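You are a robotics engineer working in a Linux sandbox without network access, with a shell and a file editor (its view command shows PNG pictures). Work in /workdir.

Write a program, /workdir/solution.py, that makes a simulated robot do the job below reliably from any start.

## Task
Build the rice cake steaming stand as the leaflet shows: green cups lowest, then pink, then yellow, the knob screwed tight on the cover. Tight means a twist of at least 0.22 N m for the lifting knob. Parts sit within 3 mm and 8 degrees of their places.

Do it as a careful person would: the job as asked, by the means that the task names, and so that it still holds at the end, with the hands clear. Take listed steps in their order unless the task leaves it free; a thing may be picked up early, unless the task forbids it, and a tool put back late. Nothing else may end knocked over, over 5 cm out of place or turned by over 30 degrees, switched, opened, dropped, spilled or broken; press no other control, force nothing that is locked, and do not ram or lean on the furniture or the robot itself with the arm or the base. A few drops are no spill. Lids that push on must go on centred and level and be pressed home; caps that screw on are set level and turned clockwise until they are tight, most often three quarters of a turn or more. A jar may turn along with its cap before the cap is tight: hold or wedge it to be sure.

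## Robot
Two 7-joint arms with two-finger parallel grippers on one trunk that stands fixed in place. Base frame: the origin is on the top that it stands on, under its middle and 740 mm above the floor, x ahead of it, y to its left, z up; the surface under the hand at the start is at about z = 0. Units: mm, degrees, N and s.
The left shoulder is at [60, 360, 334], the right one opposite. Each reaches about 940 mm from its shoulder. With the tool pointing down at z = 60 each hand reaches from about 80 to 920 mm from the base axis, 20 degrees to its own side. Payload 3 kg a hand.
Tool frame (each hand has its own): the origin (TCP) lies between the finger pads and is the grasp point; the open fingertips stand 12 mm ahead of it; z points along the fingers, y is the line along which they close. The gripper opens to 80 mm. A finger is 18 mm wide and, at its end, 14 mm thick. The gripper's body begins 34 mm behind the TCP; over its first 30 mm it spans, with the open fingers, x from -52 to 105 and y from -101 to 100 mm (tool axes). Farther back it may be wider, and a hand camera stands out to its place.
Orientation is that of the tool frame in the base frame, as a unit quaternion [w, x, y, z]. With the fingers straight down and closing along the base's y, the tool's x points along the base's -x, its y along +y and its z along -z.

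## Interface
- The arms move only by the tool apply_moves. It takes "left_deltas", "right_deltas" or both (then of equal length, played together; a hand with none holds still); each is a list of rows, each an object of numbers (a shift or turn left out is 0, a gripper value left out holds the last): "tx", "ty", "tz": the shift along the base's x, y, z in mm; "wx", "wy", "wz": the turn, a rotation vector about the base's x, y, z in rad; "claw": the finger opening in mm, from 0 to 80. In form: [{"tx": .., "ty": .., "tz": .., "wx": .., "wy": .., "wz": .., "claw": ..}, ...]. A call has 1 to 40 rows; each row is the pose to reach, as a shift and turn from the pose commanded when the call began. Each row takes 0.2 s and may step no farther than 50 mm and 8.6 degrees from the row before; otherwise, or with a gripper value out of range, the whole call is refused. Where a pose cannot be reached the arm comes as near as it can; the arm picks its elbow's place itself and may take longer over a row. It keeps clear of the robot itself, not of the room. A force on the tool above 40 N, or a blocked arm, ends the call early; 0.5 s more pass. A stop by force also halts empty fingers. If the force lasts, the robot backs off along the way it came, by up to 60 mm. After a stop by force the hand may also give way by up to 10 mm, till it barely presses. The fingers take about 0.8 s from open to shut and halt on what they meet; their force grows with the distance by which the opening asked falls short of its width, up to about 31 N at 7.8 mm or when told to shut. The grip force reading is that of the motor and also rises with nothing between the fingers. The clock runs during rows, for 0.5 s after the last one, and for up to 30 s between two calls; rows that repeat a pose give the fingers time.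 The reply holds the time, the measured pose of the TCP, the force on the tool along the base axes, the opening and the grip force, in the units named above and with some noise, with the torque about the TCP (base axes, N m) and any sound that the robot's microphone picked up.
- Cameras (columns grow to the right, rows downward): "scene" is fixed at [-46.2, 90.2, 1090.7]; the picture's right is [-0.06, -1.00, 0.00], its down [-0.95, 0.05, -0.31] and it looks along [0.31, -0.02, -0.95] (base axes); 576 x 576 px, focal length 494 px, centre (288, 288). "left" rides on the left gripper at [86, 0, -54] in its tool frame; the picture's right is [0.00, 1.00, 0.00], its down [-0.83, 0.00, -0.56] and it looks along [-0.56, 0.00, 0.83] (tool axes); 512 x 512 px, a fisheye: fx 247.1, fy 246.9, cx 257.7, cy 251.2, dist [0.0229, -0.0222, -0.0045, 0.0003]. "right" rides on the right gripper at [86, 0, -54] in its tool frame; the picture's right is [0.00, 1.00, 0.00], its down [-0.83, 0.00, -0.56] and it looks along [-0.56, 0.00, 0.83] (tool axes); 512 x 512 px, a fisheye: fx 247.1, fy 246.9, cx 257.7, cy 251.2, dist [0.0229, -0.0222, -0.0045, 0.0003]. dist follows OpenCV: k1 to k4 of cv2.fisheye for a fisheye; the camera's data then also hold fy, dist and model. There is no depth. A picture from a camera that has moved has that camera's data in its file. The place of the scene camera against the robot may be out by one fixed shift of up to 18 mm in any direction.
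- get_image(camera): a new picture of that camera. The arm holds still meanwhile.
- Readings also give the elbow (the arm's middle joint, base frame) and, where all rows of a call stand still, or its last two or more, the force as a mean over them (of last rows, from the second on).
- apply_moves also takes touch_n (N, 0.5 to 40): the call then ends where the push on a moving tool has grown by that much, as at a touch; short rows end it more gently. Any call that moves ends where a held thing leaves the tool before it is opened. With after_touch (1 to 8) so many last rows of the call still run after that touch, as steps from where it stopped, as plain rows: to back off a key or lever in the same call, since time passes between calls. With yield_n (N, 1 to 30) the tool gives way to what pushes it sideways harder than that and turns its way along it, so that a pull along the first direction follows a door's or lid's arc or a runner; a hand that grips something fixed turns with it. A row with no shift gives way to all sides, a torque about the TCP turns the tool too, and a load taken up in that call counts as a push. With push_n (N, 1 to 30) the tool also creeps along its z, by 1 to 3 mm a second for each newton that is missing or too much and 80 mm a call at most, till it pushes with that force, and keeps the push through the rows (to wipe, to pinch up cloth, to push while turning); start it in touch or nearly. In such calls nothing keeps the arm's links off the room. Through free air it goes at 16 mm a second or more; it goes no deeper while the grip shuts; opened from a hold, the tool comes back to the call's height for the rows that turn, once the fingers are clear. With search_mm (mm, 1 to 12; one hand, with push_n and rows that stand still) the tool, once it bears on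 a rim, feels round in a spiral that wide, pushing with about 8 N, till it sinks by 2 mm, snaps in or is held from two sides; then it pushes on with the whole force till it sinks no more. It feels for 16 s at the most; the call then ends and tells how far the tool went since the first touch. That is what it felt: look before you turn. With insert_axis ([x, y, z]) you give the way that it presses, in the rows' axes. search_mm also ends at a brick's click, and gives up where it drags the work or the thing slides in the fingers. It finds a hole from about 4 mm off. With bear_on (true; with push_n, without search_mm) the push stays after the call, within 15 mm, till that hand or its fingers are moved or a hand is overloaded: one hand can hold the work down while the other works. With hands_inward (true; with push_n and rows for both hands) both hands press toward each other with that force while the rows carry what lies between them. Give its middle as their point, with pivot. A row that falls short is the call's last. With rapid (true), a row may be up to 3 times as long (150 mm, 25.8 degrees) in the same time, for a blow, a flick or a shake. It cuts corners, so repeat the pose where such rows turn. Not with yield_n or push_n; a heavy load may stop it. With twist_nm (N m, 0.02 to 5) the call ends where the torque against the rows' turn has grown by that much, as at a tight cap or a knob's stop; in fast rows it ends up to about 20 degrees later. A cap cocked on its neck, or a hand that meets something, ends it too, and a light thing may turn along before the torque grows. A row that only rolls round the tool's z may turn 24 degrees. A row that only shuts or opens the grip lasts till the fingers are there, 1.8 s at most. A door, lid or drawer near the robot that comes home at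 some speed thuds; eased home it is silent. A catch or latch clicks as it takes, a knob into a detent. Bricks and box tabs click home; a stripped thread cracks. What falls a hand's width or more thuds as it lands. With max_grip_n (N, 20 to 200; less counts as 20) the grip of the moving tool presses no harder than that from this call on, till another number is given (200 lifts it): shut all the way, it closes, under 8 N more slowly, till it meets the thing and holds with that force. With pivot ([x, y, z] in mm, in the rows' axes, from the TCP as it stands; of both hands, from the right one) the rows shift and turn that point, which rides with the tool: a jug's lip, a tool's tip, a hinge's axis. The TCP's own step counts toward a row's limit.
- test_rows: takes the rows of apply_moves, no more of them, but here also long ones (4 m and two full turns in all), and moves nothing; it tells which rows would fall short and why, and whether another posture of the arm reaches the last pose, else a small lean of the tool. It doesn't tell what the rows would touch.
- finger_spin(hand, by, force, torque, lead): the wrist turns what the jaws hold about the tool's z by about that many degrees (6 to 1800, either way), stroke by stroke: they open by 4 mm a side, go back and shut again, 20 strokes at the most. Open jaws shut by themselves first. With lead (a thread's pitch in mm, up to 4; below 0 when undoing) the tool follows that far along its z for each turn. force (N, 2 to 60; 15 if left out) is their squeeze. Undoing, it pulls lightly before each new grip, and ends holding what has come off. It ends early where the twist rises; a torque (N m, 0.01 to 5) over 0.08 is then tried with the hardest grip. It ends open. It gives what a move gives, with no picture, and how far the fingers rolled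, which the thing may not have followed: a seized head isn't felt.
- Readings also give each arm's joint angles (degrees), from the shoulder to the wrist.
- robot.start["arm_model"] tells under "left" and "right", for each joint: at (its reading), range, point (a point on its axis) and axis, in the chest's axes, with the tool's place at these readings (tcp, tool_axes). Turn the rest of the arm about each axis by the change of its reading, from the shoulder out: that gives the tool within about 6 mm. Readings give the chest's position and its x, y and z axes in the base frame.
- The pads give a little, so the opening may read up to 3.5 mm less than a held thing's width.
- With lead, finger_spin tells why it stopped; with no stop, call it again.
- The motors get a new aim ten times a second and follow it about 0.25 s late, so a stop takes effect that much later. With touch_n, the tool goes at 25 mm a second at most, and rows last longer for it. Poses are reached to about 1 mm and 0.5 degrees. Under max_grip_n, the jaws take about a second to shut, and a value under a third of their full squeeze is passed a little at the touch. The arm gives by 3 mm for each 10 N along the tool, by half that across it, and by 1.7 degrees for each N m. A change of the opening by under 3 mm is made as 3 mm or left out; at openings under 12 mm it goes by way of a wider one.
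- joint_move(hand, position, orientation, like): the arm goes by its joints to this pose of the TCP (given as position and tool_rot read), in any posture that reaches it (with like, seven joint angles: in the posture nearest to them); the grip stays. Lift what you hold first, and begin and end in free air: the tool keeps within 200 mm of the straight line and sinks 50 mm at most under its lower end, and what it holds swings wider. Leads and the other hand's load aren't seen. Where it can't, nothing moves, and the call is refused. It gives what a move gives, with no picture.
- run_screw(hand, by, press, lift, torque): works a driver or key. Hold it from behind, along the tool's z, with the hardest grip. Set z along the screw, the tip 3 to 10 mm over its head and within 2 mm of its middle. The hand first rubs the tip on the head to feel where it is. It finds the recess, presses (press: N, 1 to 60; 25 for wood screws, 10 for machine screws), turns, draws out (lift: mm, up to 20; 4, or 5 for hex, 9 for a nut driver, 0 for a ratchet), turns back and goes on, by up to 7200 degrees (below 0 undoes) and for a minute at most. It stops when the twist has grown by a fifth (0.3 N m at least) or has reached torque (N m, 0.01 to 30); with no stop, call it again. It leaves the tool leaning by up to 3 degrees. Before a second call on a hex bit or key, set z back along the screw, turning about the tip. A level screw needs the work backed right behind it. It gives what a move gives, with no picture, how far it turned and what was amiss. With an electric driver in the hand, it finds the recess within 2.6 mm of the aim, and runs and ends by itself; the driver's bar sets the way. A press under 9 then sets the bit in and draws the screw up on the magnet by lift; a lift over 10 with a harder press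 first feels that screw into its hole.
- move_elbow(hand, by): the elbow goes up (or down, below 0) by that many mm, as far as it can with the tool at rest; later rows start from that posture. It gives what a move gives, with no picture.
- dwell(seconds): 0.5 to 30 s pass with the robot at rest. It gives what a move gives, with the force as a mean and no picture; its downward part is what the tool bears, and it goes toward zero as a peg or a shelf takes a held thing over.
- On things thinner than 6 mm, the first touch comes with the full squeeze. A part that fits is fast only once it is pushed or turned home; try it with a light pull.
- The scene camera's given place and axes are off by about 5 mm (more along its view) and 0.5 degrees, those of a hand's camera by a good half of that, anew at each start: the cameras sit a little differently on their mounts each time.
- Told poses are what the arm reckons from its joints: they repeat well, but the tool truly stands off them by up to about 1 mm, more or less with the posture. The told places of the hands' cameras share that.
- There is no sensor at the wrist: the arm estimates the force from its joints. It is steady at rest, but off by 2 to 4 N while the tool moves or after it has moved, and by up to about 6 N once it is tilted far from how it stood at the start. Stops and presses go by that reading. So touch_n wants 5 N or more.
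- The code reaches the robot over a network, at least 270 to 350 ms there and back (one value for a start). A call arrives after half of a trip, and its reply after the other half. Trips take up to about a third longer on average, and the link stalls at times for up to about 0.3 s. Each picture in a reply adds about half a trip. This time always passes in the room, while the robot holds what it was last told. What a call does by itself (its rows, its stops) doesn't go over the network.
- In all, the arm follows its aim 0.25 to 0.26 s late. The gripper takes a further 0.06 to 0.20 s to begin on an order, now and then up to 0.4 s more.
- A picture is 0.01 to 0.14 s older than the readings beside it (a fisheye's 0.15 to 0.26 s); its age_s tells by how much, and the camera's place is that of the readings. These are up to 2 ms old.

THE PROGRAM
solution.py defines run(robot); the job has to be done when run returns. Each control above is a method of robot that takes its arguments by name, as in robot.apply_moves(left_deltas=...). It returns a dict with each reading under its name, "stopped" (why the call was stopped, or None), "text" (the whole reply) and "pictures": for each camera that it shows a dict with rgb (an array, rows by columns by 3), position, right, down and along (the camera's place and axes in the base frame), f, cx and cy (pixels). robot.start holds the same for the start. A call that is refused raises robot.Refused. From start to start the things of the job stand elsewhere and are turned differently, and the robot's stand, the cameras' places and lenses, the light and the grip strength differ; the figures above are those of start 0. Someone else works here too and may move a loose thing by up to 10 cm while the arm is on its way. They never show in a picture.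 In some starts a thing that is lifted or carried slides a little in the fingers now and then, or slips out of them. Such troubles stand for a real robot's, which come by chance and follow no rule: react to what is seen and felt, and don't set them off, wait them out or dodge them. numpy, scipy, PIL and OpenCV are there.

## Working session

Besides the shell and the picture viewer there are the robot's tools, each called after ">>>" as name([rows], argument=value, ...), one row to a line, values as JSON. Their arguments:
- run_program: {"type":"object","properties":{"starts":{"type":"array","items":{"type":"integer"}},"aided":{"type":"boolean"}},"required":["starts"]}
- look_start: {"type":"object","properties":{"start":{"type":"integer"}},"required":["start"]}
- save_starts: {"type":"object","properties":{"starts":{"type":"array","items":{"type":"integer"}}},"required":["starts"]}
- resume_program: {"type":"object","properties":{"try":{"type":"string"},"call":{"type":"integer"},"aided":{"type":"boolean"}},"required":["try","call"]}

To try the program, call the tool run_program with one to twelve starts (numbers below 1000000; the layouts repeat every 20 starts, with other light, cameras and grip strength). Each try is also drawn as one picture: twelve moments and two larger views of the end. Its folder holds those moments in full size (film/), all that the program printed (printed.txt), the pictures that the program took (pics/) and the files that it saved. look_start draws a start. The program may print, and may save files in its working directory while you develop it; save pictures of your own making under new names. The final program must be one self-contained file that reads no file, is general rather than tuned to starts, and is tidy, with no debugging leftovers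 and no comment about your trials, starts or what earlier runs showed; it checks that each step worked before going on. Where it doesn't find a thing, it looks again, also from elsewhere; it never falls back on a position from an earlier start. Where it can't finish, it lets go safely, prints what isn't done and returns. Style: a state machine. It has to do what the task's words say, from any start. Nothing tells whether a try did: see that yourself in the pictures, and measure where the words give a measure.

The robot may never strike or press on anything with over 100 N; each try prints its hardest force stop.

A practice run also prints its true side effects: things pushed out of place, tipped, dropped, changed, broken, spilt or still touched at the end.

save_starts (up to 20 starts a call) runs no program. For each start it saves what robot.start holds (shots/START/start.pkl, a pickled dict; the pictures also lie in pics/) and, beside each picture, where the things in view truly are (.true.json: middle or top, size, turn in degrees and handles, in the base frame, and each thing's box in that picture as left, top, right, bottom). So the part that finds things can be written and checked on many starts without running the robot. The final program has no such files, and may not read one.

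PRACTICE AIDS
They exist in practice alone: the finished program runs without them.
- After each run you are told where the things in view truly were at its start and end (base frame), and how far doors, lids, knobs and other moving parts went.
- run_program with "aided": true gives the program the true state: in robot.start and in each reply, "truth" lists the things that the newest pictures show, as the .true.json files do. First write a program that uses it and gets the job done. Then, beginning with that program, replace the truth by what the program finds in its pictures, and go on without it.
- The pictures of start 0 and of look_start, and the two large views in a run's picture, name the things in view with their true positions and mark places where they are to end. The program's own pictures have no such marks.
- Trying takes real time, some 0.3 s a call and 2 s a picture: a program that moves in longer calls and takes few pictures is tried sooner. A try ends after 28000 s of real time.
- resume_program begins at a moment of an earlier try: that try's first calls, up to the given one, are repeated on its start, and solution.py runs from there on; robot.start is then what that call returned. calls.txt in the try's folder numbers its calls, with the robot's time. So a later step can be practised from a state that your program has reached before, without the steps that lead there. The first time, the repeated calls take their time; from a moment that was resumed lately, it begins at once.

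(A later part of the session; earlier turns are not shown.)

View /tmp/m0.png

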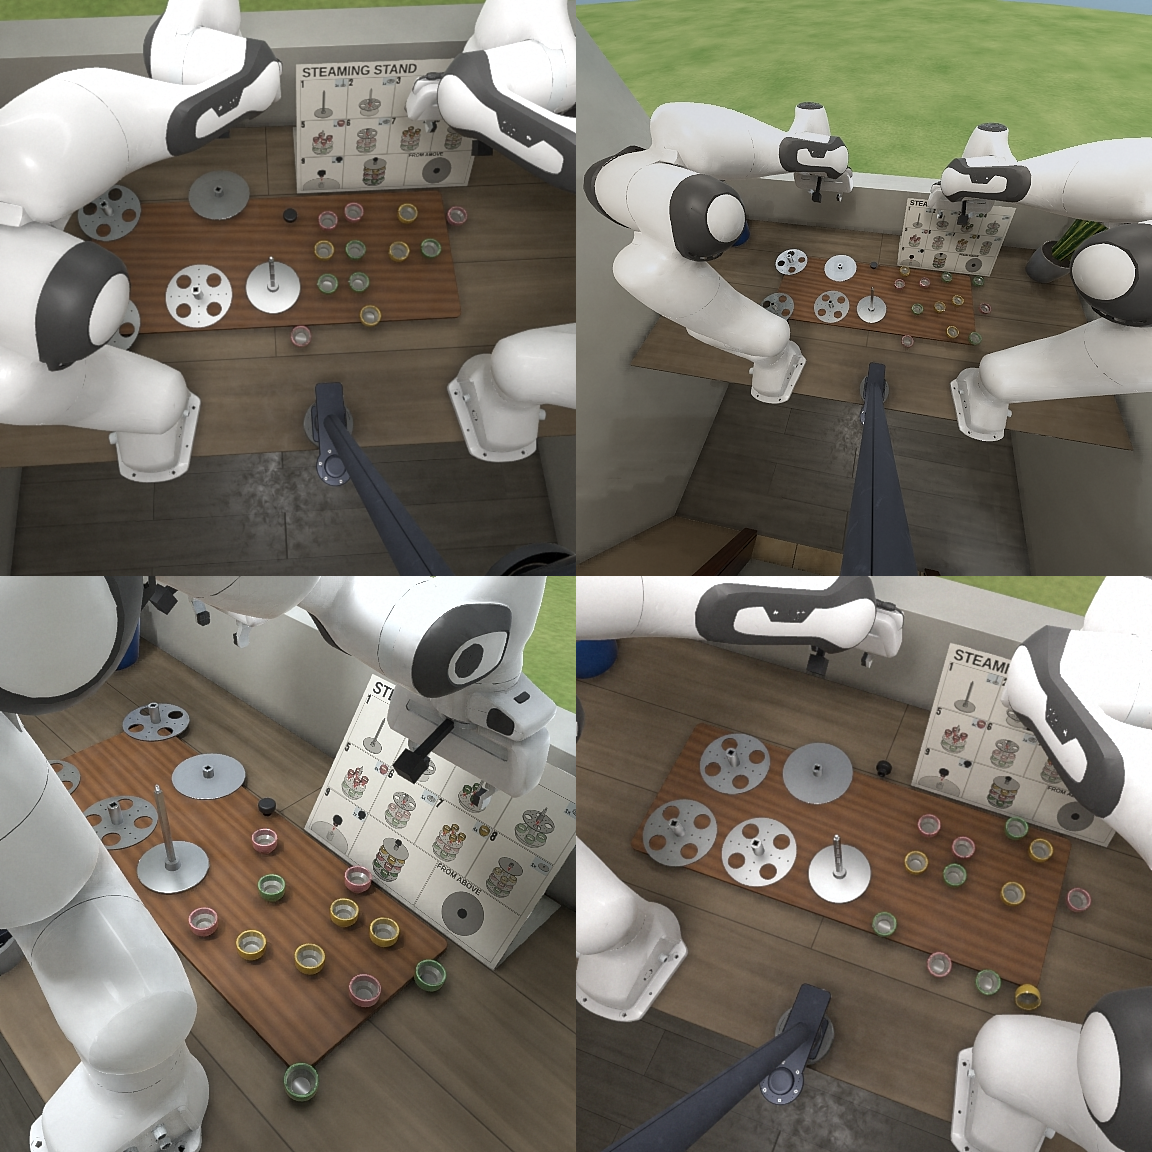

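View /tmp/m4.png

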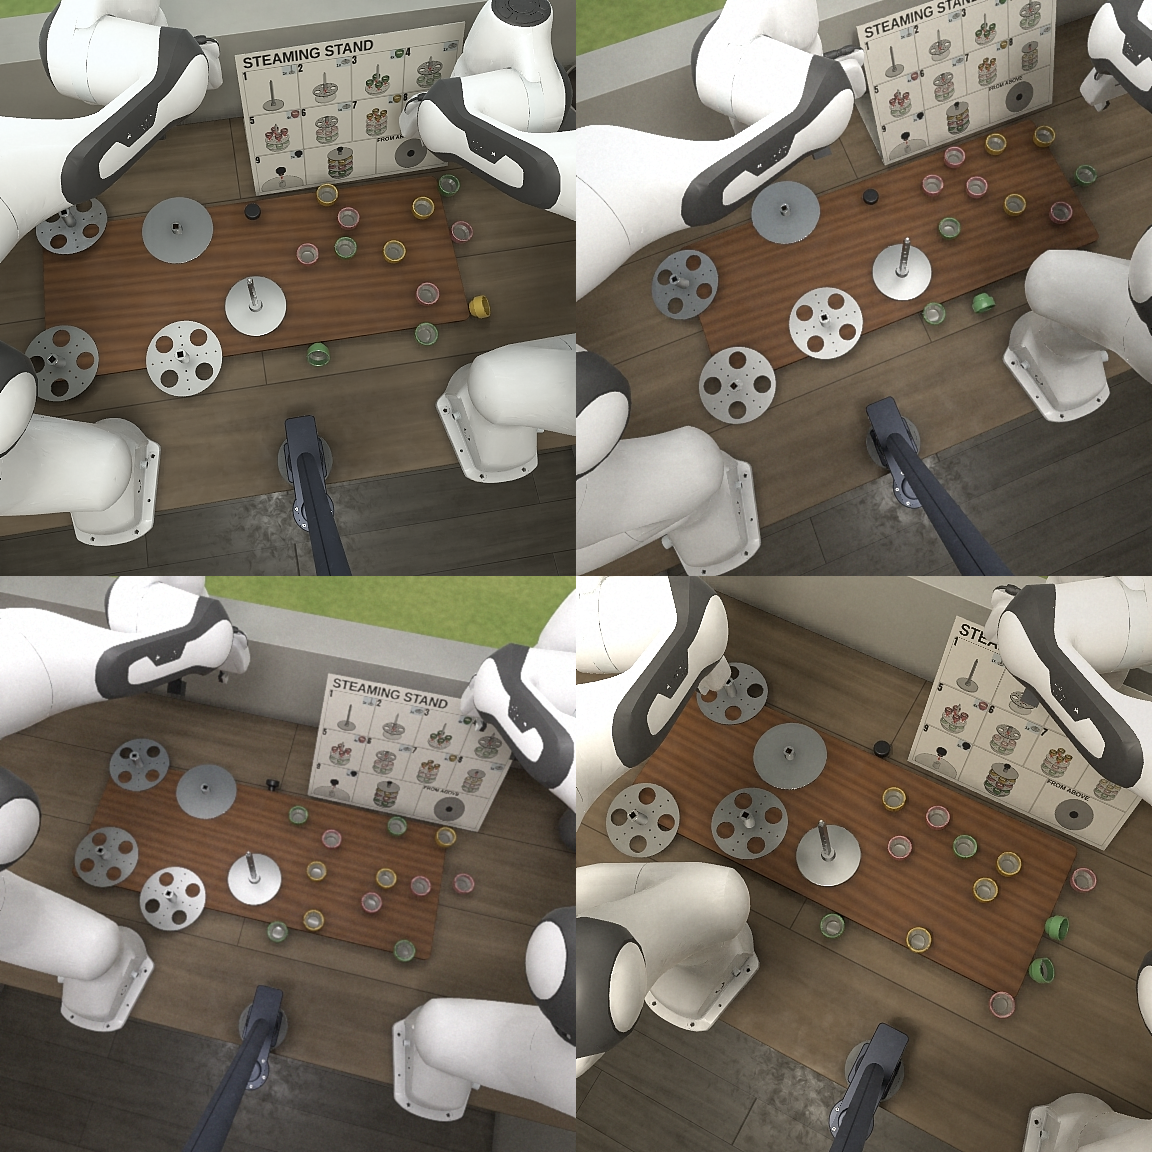

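View /tmp/m8.png

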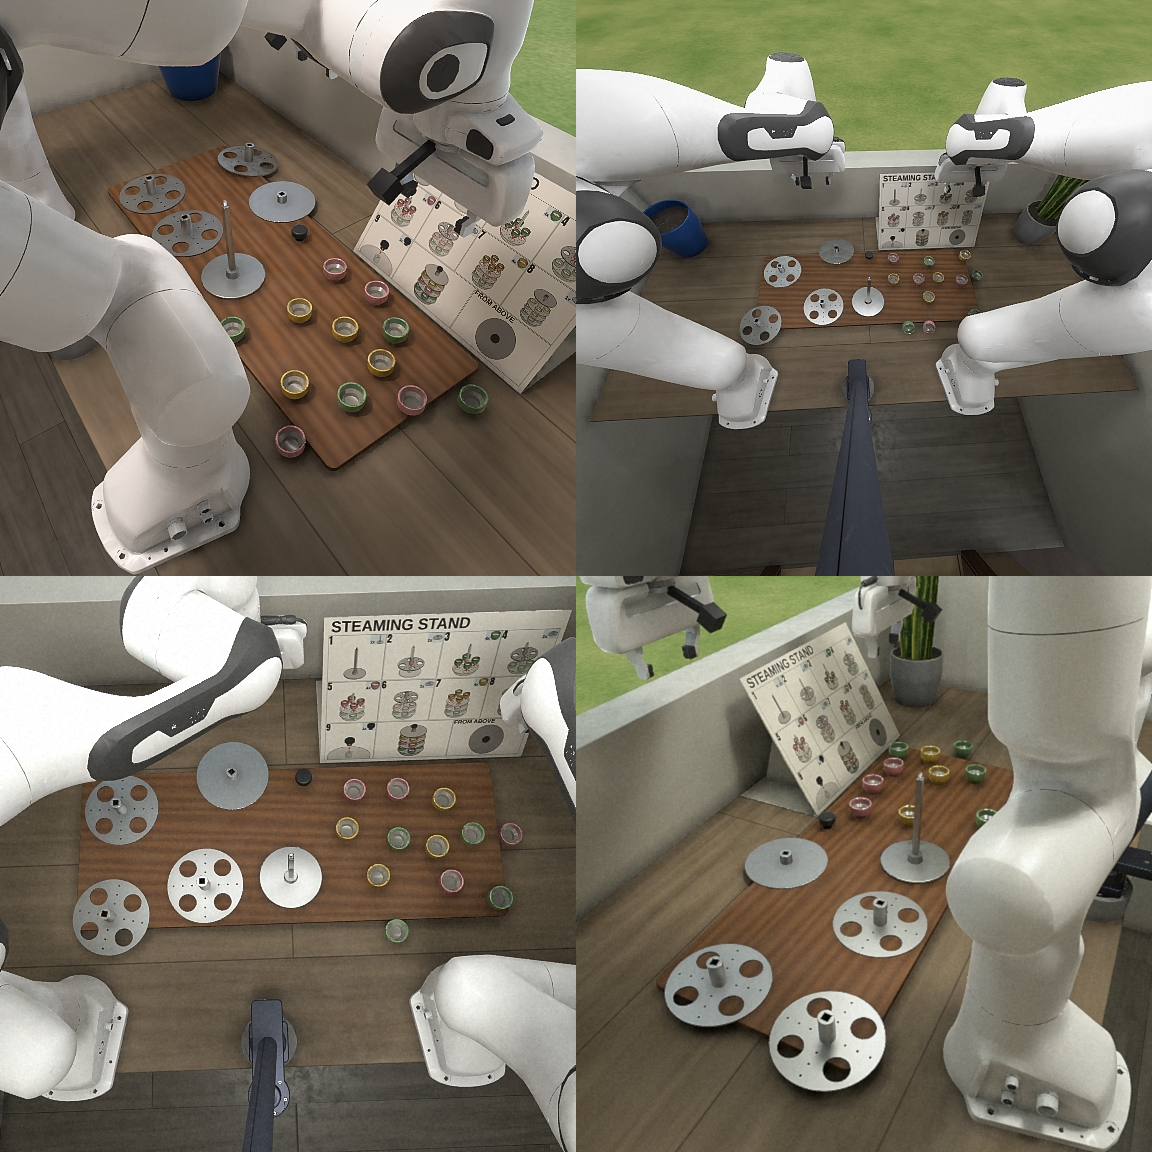

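View /tmp/m12.png

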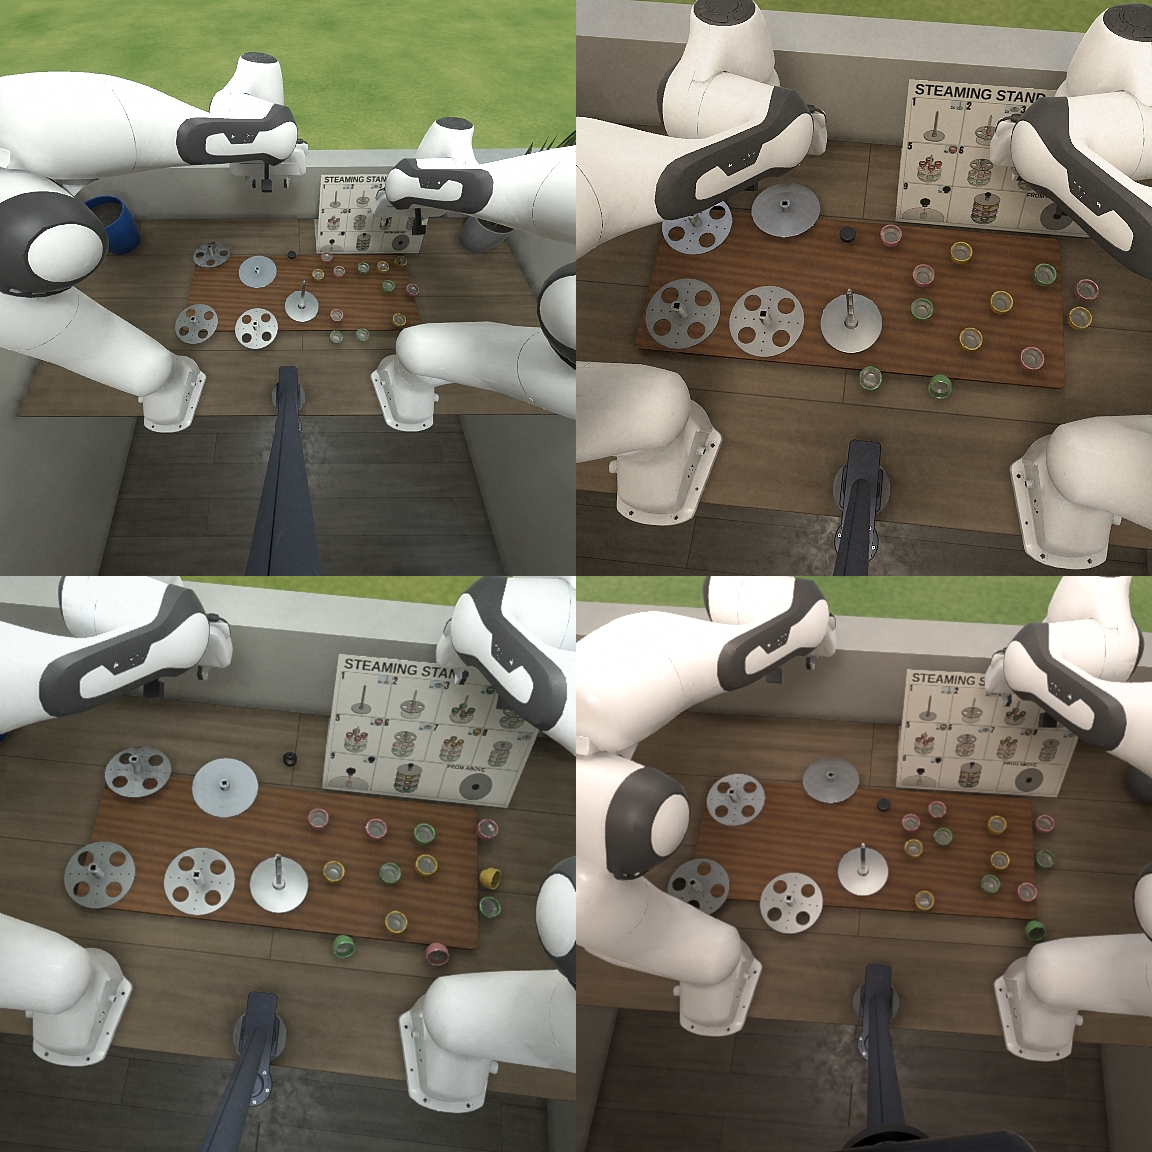

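View /tmp/m16.png

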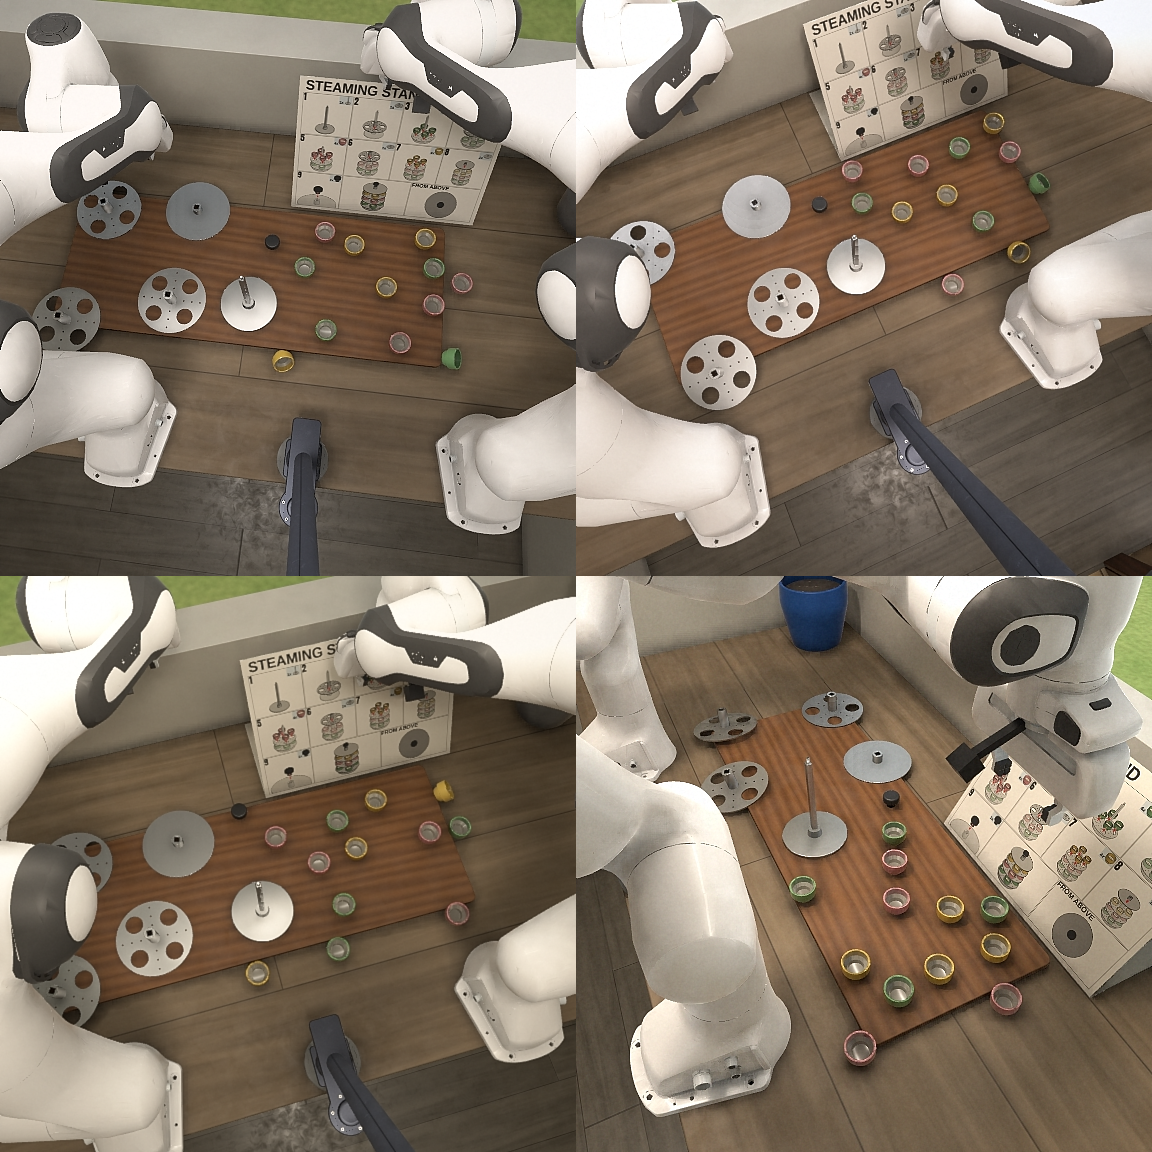

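```bash
cd /workdir && python3 -c "
import json,pickle
for s in range(20):
    T={}
    for c in ['scene','left','right']:
        d=json.load(open(f'shots/{s}/pics/000_{c}.true.json'))
        for t in d['things']:
            T[(t['name'],tuple(t['centre']))]=t
    st=pickle.load(open(f'shots/{s}/start.pkl','rb'))
    print('start',s,len(T),st['left_position'],st['right_position'],st['chest position'], st['pictures']['scene']['position'],st['pictures']['scene']['f'], st['pictures']['left']['f'],st['pictures']['right']['f'])
    for k in sorted(T):
        t=T[k]
        if 'cup' in t['name'] and t['tilt']==0 and s>1: continue
        print('   ',t['name'],t['centre'],t['size'],t['yaw'],t['tilt'],t['foot_top_z'],{a:b for a,b in t.items() if a not in ('name','centre','size','yaw','tilt','foot_top_z','box')})
"
```

```text
start 0 16 [547.4, 169.0, 325.0] [474.8, -237.1, 356.8] [-0.0, 0.1, 333.8] [ -46.2   90.2 1090.7] 493.7 247.1 247.1
    drip cover [552.0, 220.0, 23.0] [146.0, 146.0, 22.0] -30.0 9 [-4.0, 49.0] {}
    green cake cup [300.0, -92.0, 29.0] [44.0, 42.0, 30.0] -91.0 0 [14.0, 44.0] {}
    green cake cup [300.0, -22.0, 29.0] [44.0, 42.0, 30.0] -12.0 0 [14.0, 44.0] {}
    green cake cup [373.0, -264.0, 29.0] [44.0, 42.0, 30.0] -146.0 0 [14.0, 44.0] {}
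    green cake cup [378.0, -92.0, 29.0] [44.0, 42.0, 30.0] -105.0 0 [14.0, 44.0] {}
    pink cake cup [187.0, 44.0, 15.0] [44.0, 42.0, 30.0] -175.0 0 [0.0, 30.0] {}
    pink cake cup [455.0, -35.0, 29.0] [44.0, 42.0, 30.0] -90.0 0 [14.0, 44.0] {}
    pink cake cup [459.0, -344.0, 15.0] [44.0, 42.0, 30.0] 64.0 0 [0.0, 30.0] {}
    pink cake cup [474.0, -97.0, 29.0] [44.0, 42.0, 30.0] 84.0 0 [14.0, 44.0] {}
    steaming tier [237.0, 472.0, 36.0] [146.0, 146.0, 44.0] 118.0 0 [14.0, 58.0] {}
    steaming tier [295.0, 268.0, 36.0] [146.0, 146.0, 44.0] -90.0 0 [14.0, 58.0] {}
    steaming tier [514.0, 481.0, 36.0] [146.0, 146.0, 44.0] 32.0 0 [14.0, 58.0] {}
    yellow cake cup [222.0, -109.0, 29.0] [44.0, 42.0, 30.0] 70.0 0 [14.0, 44.0] {}
    yellow cake cup [370.0, -191.0, 29.0] [44.0, 42.0, 30.0] -90.0 0 [14.0, 44.0] {}
    yellow cake cup [381.0, -20.0, 29.0] [44.0, 42.0, 30.0] 43.0 0 [14.0, 44.0] {}
    yellow cake cup [465.0, -223.0, 29.0] [44.0, 42.0, 30.0] -60.0 0 [14.0, 44.0] {}
start 1 16 [599.4, 264.6, 320.7] [570.3, -201.8, 310.8] [0.0, -0.0, 333.9] [-83.1  11.7 878.3] 226.2 247.1 247.1
    drip cover [494.0, 221.0, 25.0] [146.0, 146.0, 22.0] -113.0 0 [14.0, 36.0] {}
    green cake cup [233.0, -354.0, 29.0] [44.0, 42.0, 30.0] -146.0 0 [14.0, 44.0] {}
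    green cake cup [323.0, -135.0, 29.0] [44.0, 42.0, 30.0] 143.0 0 [14.0, 44.0] {}
    green cake cup [496.0, -257.0, 29.0] [44.0, 42.0, 30.0] -154.0 0 [14.0, 44.0] {}
    green cake cup [505.0, -399.0, 15.0] [44.0, 42.0, 30.0] -160.0 0 [0.0, 30.0] {}
    pink cake cup [189.0, -104.0, 15.0] [44.0, 42.0, 30.0] -15.0 0 [0.0, 30.0] {}
    pink cake cup [373.0, -412.0, 15.0] [44.0, 42.0, 30.0] -173.0 0 [0.0, 30.0] {}
    pink cake cup [430.0, -55.0, 29.0] [44.0, 42.0, 30.0] -16.0 0 [14.0, 44.0] {}
    pink cake cup [455.0, -163.0, 29.0] [44.0, 42.0, 30.0] -90.0 0 [14.0, 44.0] {}
    steaming tier [251.0, 447.0, 36.0] [146.0, 146.0, 44.0] 29.0 0 [14.0, 58.0] {}
    steaming tier [295.0, 218.0, 36.0] [146.0, 146.0, 44.0] -90.0 0 [14.0, 58.0] {}
    steaming tier [495.0, 458.0, 36.0] [146.0, 146.0, 44.0] 155.0 0 [14.0, 58.0] {}
    yellow cake cup [245.0, -271.0, 29.0] [44.0, 42.0, 30.0] -165.0 0 [14.0, 44.0] {}
    yellow cake cup [346.0, -224.0, 29.0] [44.0, 42.0, 30.0] -73.0 0 [14.0, 44.0] {}
    yellow cake cup [385.0, -298.0, 29.0] [44.0, 42.0, 30.0] -46.0 0 [14.0, 44.0] {}
    yellow cake cup [503.0, -73.0, 29.0] [44.0, 42.0, 30.0] -101.0 0 [14.0, 44.0] {}
start 2 16 [485.3, 2.9, 370.7] [523.9, -407.8, 304.6] [-0.2, 0.1, 333.9] [ -28.4 -720.8  783.5] 606.4 247.1 247.1
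    drip cover [504.0, 116.0, 25.0] [146.0, 146.0, 22.0] 89.0 0 [14.0, 36.0] {}
    green cake cup [209.0, -480.0, 16.0] [44.0, 42.0, 30.0] -69.0 4 [-1.0, 33.0] {}
    green cake cup [459.0, -487.0, 16.0] [44.0, 42.0, 30.0] 7.0 4 [-1.0, 32.0] {}
    steaming tier [243.0, 320.0, 36.0] [146.0, 146.0, 44.0] 79.0 0 [14.0, 58.0] {}
    steaming tier [295.0, 118.0, 36.0] [146.0, 146.0, 44.0] -90.0 0 [14.0, 58.0] {}
    steaming tier [533.0, 352.0, 36.0] [146.0, 146.0, 44.0] 127.0 0 [14.0, 58.0] {}
start 3 16 [583.3, 144.5, 301.3] [505.0, -230.6, 362.5] [0.2, 0.0, 334.1] [ -38.4 -110.2 1045.1] 549.2 247.1 247.1
    drip cover [503.0, 174.0, 25.0] [146.0, 146.0, 22.0] 6.0 0 [14.0, 36.0] {}
    green cake cup [197.0, -279.0, 16.0] [44.0, 42.0, 30.0] 41.0 4 [-1.0, 33.0] {}
    pink cake cup [198.0, -186.0, 16.0] [44.0, 42.0, 30.0] 170.0 4 [-1.0, 33.0] {}
    steaming tier [279.0, 385.0, 36.0] [146.0, 146.0, 44.0] -176.0 0 [14.0, 58.0] {}
    steaming tier [295.0, 218.0, 36.0] [146.0, 146.0, 44.0] -90.0 0 [14.0, 58.0] {}
    steaming tier [464.0, 348.0, 36.0] [146.0, 146.0, 44.0] 84.0 0 [14.0, 58.0] {}
    yellow cake cup [200.0, -354.0, 19.0] [44.0, 42.0, 30.0] -17.0 54 [-11.0, 49.0] {}
start 4 16 [554.4, 143.3, 365.8] [476.6, -322.2, 283.3] [0.1, 0.1, 334.0] [  20.5   26.3 1130.1] 568.8 247.1 247.1
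    drip cover [492.0, 189.0, 25.0] [146.0, 146.0, 22.0] 173.0 0 [14.0, 36.0] {}
    green cake cup [193.0, -58.0, 19.0] [44.0, 42.0, 30.0] -48.0 55 [-13.0, 51.0] {}
    green cake cup [197.0, -272.0, 16.0] [44.0, 42.0, 30.0] -109.0 4 [-1.0, 33.0] {}
    green cake cup [503.0, -387.0, 16.0] [44.0, 42.0, 30.0] 82.0 4 [-1.0, 33.0] {}
    pink cake cup [395.0, -389.0, 16.0] [44.0, 42.0, 30.0] -165.0 4 [-1.0, 32.0] {}
    steaming tier [223.0, 202.0, 36.0] [146.0, 146.0, 44.0] 3.0 0 [14.0, 58.0] {}
    steaming tier [250.0, 441.0, 36.0] [146.0, 146.0, 44.0] -49.0 0 [14.0, 58.0] {}
    steaming tier [544.0, 407.0, 35.0] [146.0, 146.0, 44.0] 13.0 10 [-2.0, 72.0] {}
    yellow cake cup [235.0, -388.0, 19.0] [44.0, 42.0, 30.0] 105.0 54 [-10.0, 49.0] {}
start 5 16 [483.7, -40.2, 363.7] [366.3, -569.3, 307.6] [-0.1, -0.1, 333.9] [ -10.7   54.3 1100.4] 540.7 247.1 247.1
    drip cover [527.0, 27.0, 25.0] [146.0, 146.0, 22.0] 180.0 0 [14.0, 36.0] {}
    green cake cup [182.0, -275.0, 21.0] [44.0, 42.0, 30.0] 88.0 90 [-6.0, 48.0] {}
    green cake cup [198.0, -173.0, 16.0] [44.0, 42.0, 30.0] 45.0 4 [-1.0, 33.0] {}
    steaming tier [210.0, 239.0, 35.0] [146.0, 146.0, 44.0] -155.0 11 [-4.0, 75.0] {}
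    steaming tier [265.0, 34.0, 36.0] [146.0, 146.0, 44.0] 179.0 0 [14.0, 58.0] {}
    steaming tier [453.0, 280.0, 35.0] [146.0, 146.0, 44.0] -87.0 10 [0.0, 70.0] {}
    yellow cake cup [192.0, -490.0, 19.0] [44.0, 42.0, 30.0] 141.0 54 [-10.0, 49.0] {}
start 6 16 [596.6, 264.7, 325.4] [591.1, -315.2, 340.2] [0.0, -0.1, 334.0] [  16.6  -47.  1083.3] 478.1 247.1 247.1
    drip cover [496.0, 273.0, 25.0] [146.0, 146.0, 22.0] 178.0 0 [14.0, 36.0] {}
    green cake cup [198.0, 19.0, 16.0] [44.0, 42.0, 30.0] -124.0 4 [-1.0, 33.0] {}
    steaming tier [218.0, 270.0, 36.0] [146.0, 146.0, 44.0] -99.0 0 [14.0, 58.0] {}
    steaming tier [278.0, 452.0, 36.0] [146.0, 146.0, 44.0] 86.0 0 [14.0, 58.0] {}
    steaming tier [528.0, 458.0, 36.0] [146.0, 146.0, 44.0] 107.0 0 [14.0, 58.0] {}
start 7 16 [365.9, 511.2, 350.3] [609.5, 32.4, 346.4] [0.1, 0.0, 333.9] [  32.4   23.9 1106.2] 589.6 247.1 247.1
    drip cover [457.0, 418.0, 25.0] [146.0, 146.0, 22.0] -90.0 0 [14.0, 36.0] {}
    green cake cup [283.0, -189.0, 20.0] [44.0, 42.0, 30.0] -180.0 40 [-11.0, 50.0] {}
    green cake cup [370.0, -185.0, 19.0] [44.0, 42.0, 30.0] 120.0 56 [-12.0, 50.0] {}
    pink cake cup [198.0, -150.0, 16.0] [44.0, 42.0, 30.0] -156.0 4 [-1.0, 33.0] {}
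    steaming tier [204.0, 608.0, 34.0] [146.0, 146.0, 44.0] -116.0 10 [-4.0, 73.0] {}
    steaming tier [295.0, 418.0, 36.0] [146.0, 146.0, 44.0] -90.0 0 [14.0, 58.0] {}
    steaming tier [529.0, 596.0, 36.0] [146.0, 146.0, 44.0] -12.0 0 [14.0, 58.0] {}
start 8 16 [602.7, 89.7, 308.1] [418.3, -390.1, 351.1] [0.0, 0.0, 334.0] [ -30.2 -720.2  779.3] 547.9 247.1 247.1
    drip cover [517.0, 90.0, 25.0] [146.0, 146.0, 22.0] -86.0 0 [14.0, 36.0] {}
    steaming tier [295.0, 118.0, 36.0] [146.0, 146.0, 44.0] -90.0 0 [14.0, 58.0] {}
    steaming tier [295.0, 287.0, 36.0] [146.0, 146.0, 44.0] -90.0 0 [14.0, 58.0] {}
    steaming tier [546.0, 272.0, 34.0] [146.0, 146.0, 44.0] 171.0 10 [-2.0, 70.0] {}
start 9 16 [549.4, 110.2, 366.5] [552.4, -362.0, 320.3] [-0.1, -0.1, 333.9] [-85.4  -4.2 875.5] 243.7 247.1 247.1
    drip cover [551.0, 69.0, 23.0] [146.0, 146.0, 22.0] -30.0 9 [-4.0, 49.0] {}
    green cake cup [199.0, -189.0, 19.0] [44.0, 42.0, 30.0] -112.0 55 [-14.0, 52.0] {}
    pink cake cup [196.0, -265.0, 19.0] [44.0, 42.0, 30.0] -6.0 54 [-10.0, 49.0] {}
    steaming tier [233.0, 343.0, 36.0] [146.0, 146.0, 44.0] 70.0 0 [14.0, 58.0] {}
    steaming tier [295.0, 118.0, 36.0] [146.0, 146.0, 44.0] -90.0 0 [14.0, 58.0] {}
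    steaming tier [457.0, 287.0, 36.0] [146.0, 146.0, 44.0] -90.0 0 [14.0, 58.0] {}
start 10 16 [547.9, 24.7, 344.5] [436.3, -431.8, 374.0] [-0.0, -0.0, 333.9] [  79.1  -39.6 1101.1] 553.9 247.1 247.1
    drip cover [523.0, 62.0, 25.0] [146.0, 146.0, 22.0] -139.0 0 [14.0, 36.0] {}
    pink cake cup [375.0, -488.0, 16.0] [44.0, 42.0, 30.0] 130.0 4 [-1.0, 33.0] {}
    steaming tier [239.0, 300.0, 36.0] [146.0, 146.0, 44.0] -103.0 0 [14.0, 58.0] {}
    steaming tier [295.0, 118.0, 36.0] [146.0, 146.0, 44.0] -90.0 0 [14.0, 58.0] {}
    steaming tier [457.0, 287.0, 36.0] [146.0, 146.0, 44.0] -90.0 0 [14.0, 58.0] {}
start 11 16 [643.0, 199.8, 373.9] [491.2, -209.4, 304.9] [-0.1, -0.0, 334.0] [ 26.7 811.  656.3] 567.7 247.1 247.1
    drip cover [513.0, 150.0, 25.0] [146.0, 146.0, 22.0] -169.0 0 [14.0, 36.0] {}
    pink cake cup [199.0, -291.0, 19.0] [44.0, 42.0, 30.0] -110.0 55 [-14.0, 52.0] {}
    steaming tier [265.0, 440.0, 36.0] [146.0, 146.0, 44.0] -2.0 0 [14.0, 58.0] {}
    steaming tier [295.0, 218.0, 36.0] [146.0, 146.0, 44.0] -90.0 0 [14.0, 58.0] {}
    steaming tier [447.0, 428.0, 36.0] [146.0, 146.0, 44.0] 12.0 0 [14.0, 58.0] {}
    yellow cake cup [199.0, -366.0, 16.0] [44.0, 42.0, 30.0] -173.0 4 [-1.0, 33.0] {}
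start 12 16 [529.1, 49.4, 370.8] [456.1, -339.8, 290.5] [-0.1, -0.2, 334.1] [-8.460e+01 -1.000e-01  8.761e+02] 256.4 247.1 247.1
    drip cover [457.0, 118.0, 25.0] [146.0, 146.0, 22.0] -90.0 0 [14.0, 36.0] {}
    steaming tier [224.0, 110.0, 36.0] [146.0, 146.0, 44.0] 94.0 0 [14.0, 58.0] {}
    steaming tier [242.0, 322.0, 36.0] [146.0, 146.0, 44.0] 81.0 0 [14.0, 58.0] {}
    steaming tier [545.0, 310.0, 35.0] [146.0, 146.0, 44.0] -129.0 10 [-5.0, 74.0] {}
start 13 16 [478.5, 199.7, 313.0] [458.8, -241.9, 350.9] [0.0, -0.1, 334.1] [ -28.1   -5.8 1056.2] 546.6 247.1 247.1
    drip cover [552.0, 218.0, 23.0] [146.0, 146.0, 22.0] -176.0 9 [-1.0, 46.0] {}
    green cake cup [198.0, 2.0, 16.0] [44.0, 42.0, 30.0] 47.0 4 [-1.0, 33.0] {}
    green cake cup [199.0, -131.0, 19.0] [44.0, 42.0, 30.0] 148.0 55 [-11.0, 50.0] {}
    steaming tier [295.0, 218.0, 36.0] [146.0, 146.0, 44.0] -90.0 0 [14.0, 58.0] {}
    steaming tier [295.0, 387.0, 36.0] [146.0, 146.0, 44.0] -90.0 0 [14.0, 58.0] {}
    steaming tier [497.0, 401.0, 36.0] [146.0, 146.0, 44.0] -7.0 0 [14.0, 58.0] {}
start 14 16 [554.1, 202.9, 355.1] [590.0, -318.1, 364.1] [-0.0, 0.1, 334.1] [ -15.3  -42.6 1081.9] 518.0 247.1 247.1
    drip cover [520.0, 148.0, 25.0] [146.0, 146.0, 22.0] 14.0 0 [14.0, 36.0] {}
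    green cake cup [193.0, -144.0, 19.0] [44.0, 42.0, 30.0] 42.0 55 [-11.0, 50.0] {}
    green cake cup [304.0, -438.0, 16.0] [44.0, 42.0, 30.0] 98.0 4 [-1.0, 32.0] {}
    pink cake cup [199.0, -334.0, 19.0] [44.0, 42.0, 30.0] -163.0 54 [-10.0, 49.0] {}
    pink cake cup [481.0, -437.0, 16.0] [44.0, 42.0, 30.0] -146.0 4 [-1.0, 33.0] {}
    steaming tier [285.0, 380.0, 36.0] [146.0, 146.0, 44.0] 96.0 0 [14.0, 58.0] {}
    steaming tier [295.0, 168.0, 36.0] [146.0, 146.0, 44.0] -90.0 0 [14.0, 58.0] {}
    steaming tier [541.0, 351.0, 35.0] [146.0, 146.0, 44.0] -87.0 11 [-1.0, 71.0] {}
    yellow cake cup [371.0, -442.0, 19.0] [44.0, 42.0, 30.0] 132.0 55 [-14.0, 52.0] {}
start 15 16 [618.1, 223.7, 358.3] [557.5, -255.9, 357.7] [-0.1, -0.1, 334.1] [ -47.3   23.4 1095.2] 463.7 247.1 247.1
    drip cover [556.0, 152.0, 22.0] [146.0, 146.0, 22.0] 158.0 9 [-3.0, 47.0] {}
    green cake cup [191.0, -359.0, 19.0] [44.0, 42.0, 30.0] 77.0 55 [-14.0, 52.0] {}
    steaming tier [216.0, 215.0, 36.0] [146.0, 146.0, 44.0] 86.0 0 [14.0, 58.0] {}
    steaming tier [237.0, 443.0, 36.0] [146.0, 146.0, 44.0] -141.0 0 [14.0, 58.0] {}
    steaming tier [478.0, 391.0, 36.0] [146.0, 146.0, 44.0] 5.0 0 [14.0, 58.0] {}
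start 16 16 [492.2, 386.4, 280.6] [647.7, -120.7, 334.8] [0.1, 0.0, 334.0] [  15.1   31.6 1099.1] 509.7 247.1 247.1
    drip cover [513.0, 298.0, 25.0] [146.0, 146.0, 22.0] 86.0 0 [14.0, 36.0] {}
    green cake cup [236.0, -287.0, 19.0] [44.0, 42.0, 30.0] 66.0 54 [-10.0, 49.0] {}
    steaming tier [224.0, 537.0, 36.0] [146.0, 146.0, 44.0] -179.0 0 [14.0, 58.0] {}
    steaming tier [295.0, 318.0, 36.0] [146.0, 146.0, 44.0] -90.0 0 [14.0, 58.0] {}
    steaming tier [493.0, 503.0, 36.0] [146.0, 146.0, 44.0] -64.0 0 [14.0, 58.0] {}
    yellow cake cup [193.0, 63.0, 19.0] [44.0, 42.0, 30.0] 135.0 55 [-14.0, 52.0] {}
start 17 16 [652.1, 123.5, 281.2] [481.7, -342.6, 351.7] [0.3, -0.0, 334.0] [ -10.8   64.2 1100.4] 532.3 247.1 247.1
    drip cover [518.0, 93.0, 25.0] [146.0, 146.0, 22.0] -169.0 0 [14.0, 36.0] {}
    green cake cup [315.0, -487.0, 20.0] [44.0, 42.0, 30.0] 107.0 38 [-8.0, 47.0] {}
    steaming tier [210.0, 289.0, 35.0] [146.0, 146.0, 44.0] 94.0 11 [-1.0, 72.0] {}
    steaming tier [295.0, 118.0, 36.0] [146.0, 146.0, 44.0] -90.0 0 [14.0, 58.0] {}
    steaming tier [516.0, 358.0, 36.0] [146.0, 146.0, 44.0] 121.0 0 [14.0, 58.0] {}
    yellow cake cup [197.0, -374.0, 20.0] [44.0, 42.0, 30.0] -94.0 38 [-6.0, 45.0] {}
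start 18 16 [676.8, 173.7, 338.3] [594.2, -264.0, 277.8] [-0.1, 0.2, 334.0] [  15.9   75.3 1113.3] 565.1 247.1 247.1
    drip cover [491.0, 181.0, 25.0] [146.0, 146.0, 22.0] -108.0 0 [14.0, 36.0] {}
    green cake cup [369.0, -388.0, 16.0] [44.0, 42.0, 30.0] 67.0 4 [-1.0, 33.0] {}
    pink cake cup [198.0, -316.0, 16.0] [44.0, 42.0, 30.0] 133.0 4 [-1.0, 33.0] {}
    steaming tier [251.0, 456.0, 36.0] [146.0, 146.0, 44.0] -28.0 0 [14.0, 58.0] {}
    steaming tier [309.0, 266.0, 36.0] [146.0, 146.0, 44.0] 179.0 0 [14.0, 58.0] {}
    steaming tier [496.0, 392.0, 36.0] [146.0, 146.0, 44.0] -99.0 0 [14.0, 58.0] {}
    yellow cake cup [456.0, -385.0, 19.0] [44.0, 42.0, 30.0] -112.0 54 [-11.0, 49.0] {}
start 19 16 [656.0, 38.4, 288.6] [442.6, -403.5, 350.7] [-0.1, 0.2, 334.0] [  66.  -762.7  775.8] 553.1 247.1 247.1
    drip cover [514.0, 101.0, 25.0] [146.0, 146.0, 22.0] 89.0 0 [14.0, 36.0] {}
    pink cake cup [200.0, -467.0, 16.0] [44.0, 42.0, 30.0] 179.0 4 [-1.0, 33.0] {}
    steaming tier [205.0, 158.0, 35.0] [146.0, 146.0, 44.0] -108.0 10 [-3.0, 73.0] {}
    steaming tier [255.0, 378.0, 35.0] [146.0, 146.0, 44.0] -122.0 10 [-5.0, 75.0] {}
    steaming tier [507.0, 328.0, 36.0] [146.0, 146.0, 44.0] -152.0 0 [14.0, 58.0] {}
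```

>>> look_start(start=4)

```text
clock: 0.0
left_position: [554.4, 143.3, 365.8]
left_tool_rot: [0.0, 0.0, 1.0, 0.0]
left_wrist_force: [0.0, 0.0, 0.0]
left_wrist_torque: [0.0, 0.0, 0.0]
left_finger_gap: 79.9
left_finger_force: 0.0
left_joint angles: [18.9, -2.7, 4.7, 116.7, 0.2, 66.0, 23.5]
left_elbow: [121.0, 332.0, 654.2]
right_position: [476.6, -322.2, 283.3]
right_tool_rot: [0.0, 0.002, 1.0, 0.001]
right_wrist_force: [0.0, 0.0, 0.0]
right_wrist_torque: [0.0, 0.0, 0.0]
right_finger_gap: 79.9
right_finger_force: 0.1
right_joint angles: [0.7, -18.9, 4.4, 146.5, 1.9, 52.4, 3.9]
right_elbow: [34.9, -354.1, 660.0]
chest position: [0.1, 0.1, 334.0]
chest axes: [[1.0, -0.0002, 0.0], [0.0002, 1.0, 0.0], [0.0, 0.0, 1.0]]
pictures: runs/002_start4/pics/000_scene.png, runs/002_start4/pics/000_right.png, runs/002_start4/pics/000_left.png
```

```bash
mkdir -p /workdir/dev && cd /workdir && cat > dev/mini.py <<'EOF'
import numpy as np, pickle, os, time
from scipy.spatial.transform import Rotation as Rot

def quat_R(q): return Rot.from_quat([q[1],q[2],q[3],q[0]]).as_matrix()
def Rz(a): return Rot.from_euler('z',a,degrees=True).as_matrix()
def Ry(a): return Rot.from_euler('y',a,degrees=True).as_matrix()
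def Rx(a): return Rot.from_euler('x',a,degrees=True).as_matrix()
DOWN=np.diag([-1.,1,-1])
def tool(yaw=0,lean=0):
    # lean>0: fingers point forward (along the heading), wrist back
    return Rz(yaw)@Ry(-lean)@DOWN
class Rig:
    def __init__(s,robot):
        s.r=robot; s.last=robot.start; s.shots=[]
    def pose(s,h): return np.array(s.last[h+'_position'],float),quat_R(s.last[h+'_tool_rot'])
    def go(s,h,p,R=None,claw=None,step=45,ang=8,**kw):
        p0,R0=s.pose(h)
        if R is None: R=R0
        d=np.array(p,float)-p0; w=Rot.from_matrix(R@R0.T).as_rotvec()
        n=max(1,int(np.ceil(max(np.linalg.norm(d)/step,np.degrees(np.linalg.norm(w))/ang))))
        rows=[]
        for i in range(1,n+1):
            f=i/n
            row=dict(tx=d[0]*f,ty=d[1]*f,tz=d[2]*f,wx=w[0]*f,wy=w[1]*f,wz=w[2]*f)
            row={k:float(v) for k,v in row.items()}
            if claw is not None: row['claw']=claw
            rows.append(row)
        t=time.time()
        s.last=s.r.apply_moves(**{h+'_deltas':rows},**kw)
        p1,R1=s.pose(h)
        print('go',h,np.round(p,1),'err',np.round(p1-p,1),round(np.degrees(Rot.from_matrix(R1@R.T).magnitude()),2),s.last['stopped'],s.last[h+'_joint angles'],list(s.last.get('pictures',{})),'F',s.last[h+'_wrist_force'],'t',s.last['clock'],round(time.time()-t,1))
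        return s.last
    def snap(s,c,tag=''):
        t=time.time()
        r=s.r.get_image(camera=c)
        s.shots.append((tag,c,r))
        if 'left_position' in r: s.last=r
        print('snap',c,tag,round(time.time()-t,1))
        return r
    def view(s,h,target,dist,yaw,lean):
        R=tool(yaw,lean)
        along=R@np.array([-.56,0,.83]); cam=np.array(target,float)-dist*along
        p=cam-R@np.array([86,0,-54.])
        s.go(h,p,R); return s.snap(h,f'{target} {dist} {yaw} {lean}')
    def save(s,name='shots.pkl'):
        pickle.dump(s.shots,open(name,'wb'))
EOF
cat dev/mini.py > solution.py && cat >> solution.py <<'EOF'

def run(robot):
    print(os.getcwd(), os.listdir('.'))
    print([m for m in dir(robot) if not m.startswith('_')])
    print(robot.start.get('truth'))
    g=Rig(robot)
    r=g.snap('scene'); print(r['text']); print(r.keys())
    # leaflet
    for y in (-120,-200,-290):
        g.view('right',[590,y,130],230,0,15)
    print(g.last['text'])
    g.go('right',[430,-300,300],tool(0,0))
    g.snap('right')
    # base
    g.go('left',[400,168,340],tool(0,0)); g.snap('left')
    g.go('left',[300,113,300],tool(0,0)); g.snap('left')
    g.go('left',[300,113,240],tool(0,0)); g.snap('left')
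    g.go('left',[300,113,240],tool(-60,0)); g.snap('left')
    g.go('left',[300,113,240],tool(-120,0)); g.snap('left')
    g.go('left',[300,113,240],tool(-60,0))
    g.go('left',[295,268,240],tool(0,0)); g.snap('left')
    g.go('left',[295,268,120],tool(0,0)); g.snap('left')
    g.go('left',[552,220,120],tool(0,0)); g.snap('left')
    g.go('left',[480,100,100],tool(-70,0)); g.snap('left')
    g.go('left',[480,300,300],tool(0,0)); g.snap('left')
    g.go('right',[373,-264,100],tool(0,0)); g.snap('right')
    g.go('right',[373,-264,65],tool(0,0)); g.snap('right')
    g.go('right',[373,-264,200],tool(0,0)); g.snap('right')
    g.save()
EOF
```

```text
(no output)
```

>>> run_program(starts=[0], aided=true)

```text
start 0: the program ran to its end; ended at 42 s after 36 calls; force stops 0; side effects: none; picture: runs/003_start0/film.png
truly, at the start (base frame, mm): steaming tier middle [237.0, 472.0, 36.0], turned 118.0 degrees; green cake cup middle [378.0, -92.0, 29.0], turned -105.0 degrees; green cake cup middle [300.0, -92.0, 29.0], turned -91.0 degrees; green cake cup middle [373.0, -264.0, 29.0], turned -146.0 degrees; green cake cup middle [300.0, -22.0, 29.0], turned -12.0 degrees; steaming tier middle [514.0, 481.0, 36.0], turned 32.0 degrees; pink cake cup middle [455.0, -35.0, 29.0], turned -90.0 degrees; pink cake cup middle [187.0, 44.0, 15.0], turned -175.0 degrees; pink cake cup middle [474.0, -97.0, 29.0], turned 84.0 degrees; pink cake cup middle [459.0, -344.0, 15.0], turned 64.0 degrees; steaming tier middle [295.0, 268.0, 36.0], turned -90.0 degrees; yellow cake cup middle [222.0, -109.0, 29.0], turned 70.0 degrees; yellow cake cup middle [465.0, -223.0, 29.0], turned -60.0 degrees; yellow cake cup middle [381.0, -20.0, 29.0], turned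 43.0 degrees; yellow cake cup middle [370.0, -191.0, 29.0], turned -90.0 degrees; drip cover middle [552.0, 220.0, 23.0], turned -30.0 degrees
truly, at the end (base frame, mm): steaming tier middle [237.0, 472.0, 36.0], turned 118.0 degrees; green cake cup middle [378.0, -92.0, 29.0], turned -105.0 degrees; green cake cup middle [300.0, -92.0, 29.0], turned -91.0 degrees; green cake cup middle [373.0, -264.0, 29.0], turned -146.0 degrees; green cake cup middle [300.0, -22.0, 29.0], turned -12.0 degrees; steaming tier middle [514.0, 481.0, 36.0], turned 32.0 degrees; pink cake cup middle [455.0, -35.0, 29.0], turned -90.0 degrees; pink cake cup middle [187.0, 44.0, 15.0], turned -175.0 degrees; pink cake cup middle [474.0, -97.0, 29.0], turned 84.0 degrees; pink cake cup middle [459.0, -344.0, 15.0], turned 64.0 degrees; steaming tier middle [295.0, 268.0, 36.0], turned -90.0 degrees; yellow cake cup middle [222.0, -109.0, 29.0], turned 70.0 degrees; yellow cake cup middle [465.0, -223.0, 29.0], turned -60.0 degrees; yellow cake cup middle [381.0, -20.0, 29.0], turned 43.0 degrees; yellow cake cup middle [370.0, -191.0, 29.0], turned -90.0 degrees; drip cover middle [552.0, 220.0, 23.0], turned -30.0 degrees
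right_finger_force: 0.1
right_joint angles: [1.2, -13.8, 8.2, 151.8, -1.4, 27.4, 10.5]
right_elbow: [64.0, -347.9, 660.0]
right joints allow a turn about the tool's z of: [150.0, -260.0]
chest position: [-0.0, 0.1, 333.8]
chest axes: [[1.0, -0.0001, 0.0], [0.0001, 1.0, 0.0], [0.0, 0.0, 1.0]]
go right [ 430 -300  300] err [-0.5 -0.2  0. ] 0.47 None [3.6, -29.0, 5.4, 152.6, 3.4, 56.0, 6.3] [] F [0.7, 0.0, 0.2] t 8.7 1.0
snap right  0.8
go left [400 168 340] err [-0.6 -0.2 -0.7] 0.11 None [20.6, -28.5, 8.2, 145.9, 4.3, 62.4, 25.9] [] F [3.2, -1.2, 1.5] t 10.9 1.3
snap left  0.8
go left [300 113 300] err [-0.2 -0.4  0.8] 0.32 None [28.2, -36.4, 17.4, 156.5, 11.6, 59.2, 36.4] [] F [3.6, -1.3, 1.5] t 12.9 1.1
snap left  0.9
go left [300 113 240] err [ 0.7  0.8 -0.4] 0.43 None [28.2, -29.9, 18.8, 161.8, 13.1, 47.6, 35.6] [] F [1.1, -0.5, 0.8] t 14.8 0.9
snap left  0.9
go left [300 113 240] err [ 0.  -0.2  0.2] 0.19 None [38.9, -28.9, 7.6, 162.0, 5.1, 46.8, -17.9] [] F [1.7, -1.8, -0.3] t 17.8 1.4
snap left  0.8
go left [300 113 240] err [ 0.1 -0.2  0. ] 0.36 None [49.4, -28.8, -3.9, 162.1, -2.7, 46.5, -72.4] [] F [1.3, -1.2, -0.1] t 20.8 1.5
snap left  0.9
go left [300 113 240] err [-0.2  0.2  0.3] 0.43 None [38.3, -28.9, 8.2, 162.0, 5.4, 47.0, -17.9] [] F [0.3, -0.8, 0.6] t 23.8 1.7
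go left [295 268 240] err [-0.5 -0.1 -0.2] 0.26 None [-13.4, -64.0, 41.8, 173.9, 40.0, 68.4, -9.1] [] F [1.0, -2.2, 0.4] t 26.4 1.6
snap left  0.8
go left [295 268 120] err [ 0.2 -0.5 60.4] 0.26 None [-34.3, -92.8, 75.8, 173.8, 76.2, 94.2, -28.5] [] F [1.6, -0.1, 0.6] t 28.4 1.0
snap left  0.8
go left [552 220 120] err [-256.8   47.6   60.4] 0.26 None [-34.3, -92.7, 75.7, 173.8, 76.2, 94.2, -28.5] [] F [1.6, -0.1, 0.6] t 30.1 0.8
snap left  0.9
go left [480 100 100] err [-184.8  167.6   80.4] 69.77 None [-34.3, -92.7, 75.7, 173.8, 76.2, 94.2, -28.5] [] F [1.6, 0.0, 0.6] t 31.7 0.7
snap left  0.8
go left [480 300 300] err [-184.8  -32.4 -119.6] 0.26 None [-34.3, -92.7, 75.7, 173.8, 76.2, 94.2, -28.5] [] F [1.6, 0.0, 0.6] t 33.3 0.7
snap left  0.8
go right [ 373 -264  100] err [-0.2 -1.   0.3] 0.38 None [6.2, -4.6, 11.8, 169.0, 4.3, 15.8, 13.8] [] F [-0.8, -0.2, 0.5] t 36.5 1.5
snap right  0.9
go right [ 373 -264   65] err [-0.3 -0.4  0.1] 0.23 None [4.4, 4.7, 10.4, 167.8, -7.9, 7.7, 22.7] [] F [1.2, -0.5, -0.1] t 38.1 0.7
snap right  1.0
go right [ 373 -264  200] err [ 0.9  1.1 -0.5] 0.16 None [5.7, -26.5, 13.6, 167.1, 9.4, 39.2, 10.5] [] F [0.0, -0.4, 0.1] t 40.9 1.3
snap right  0.8
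```

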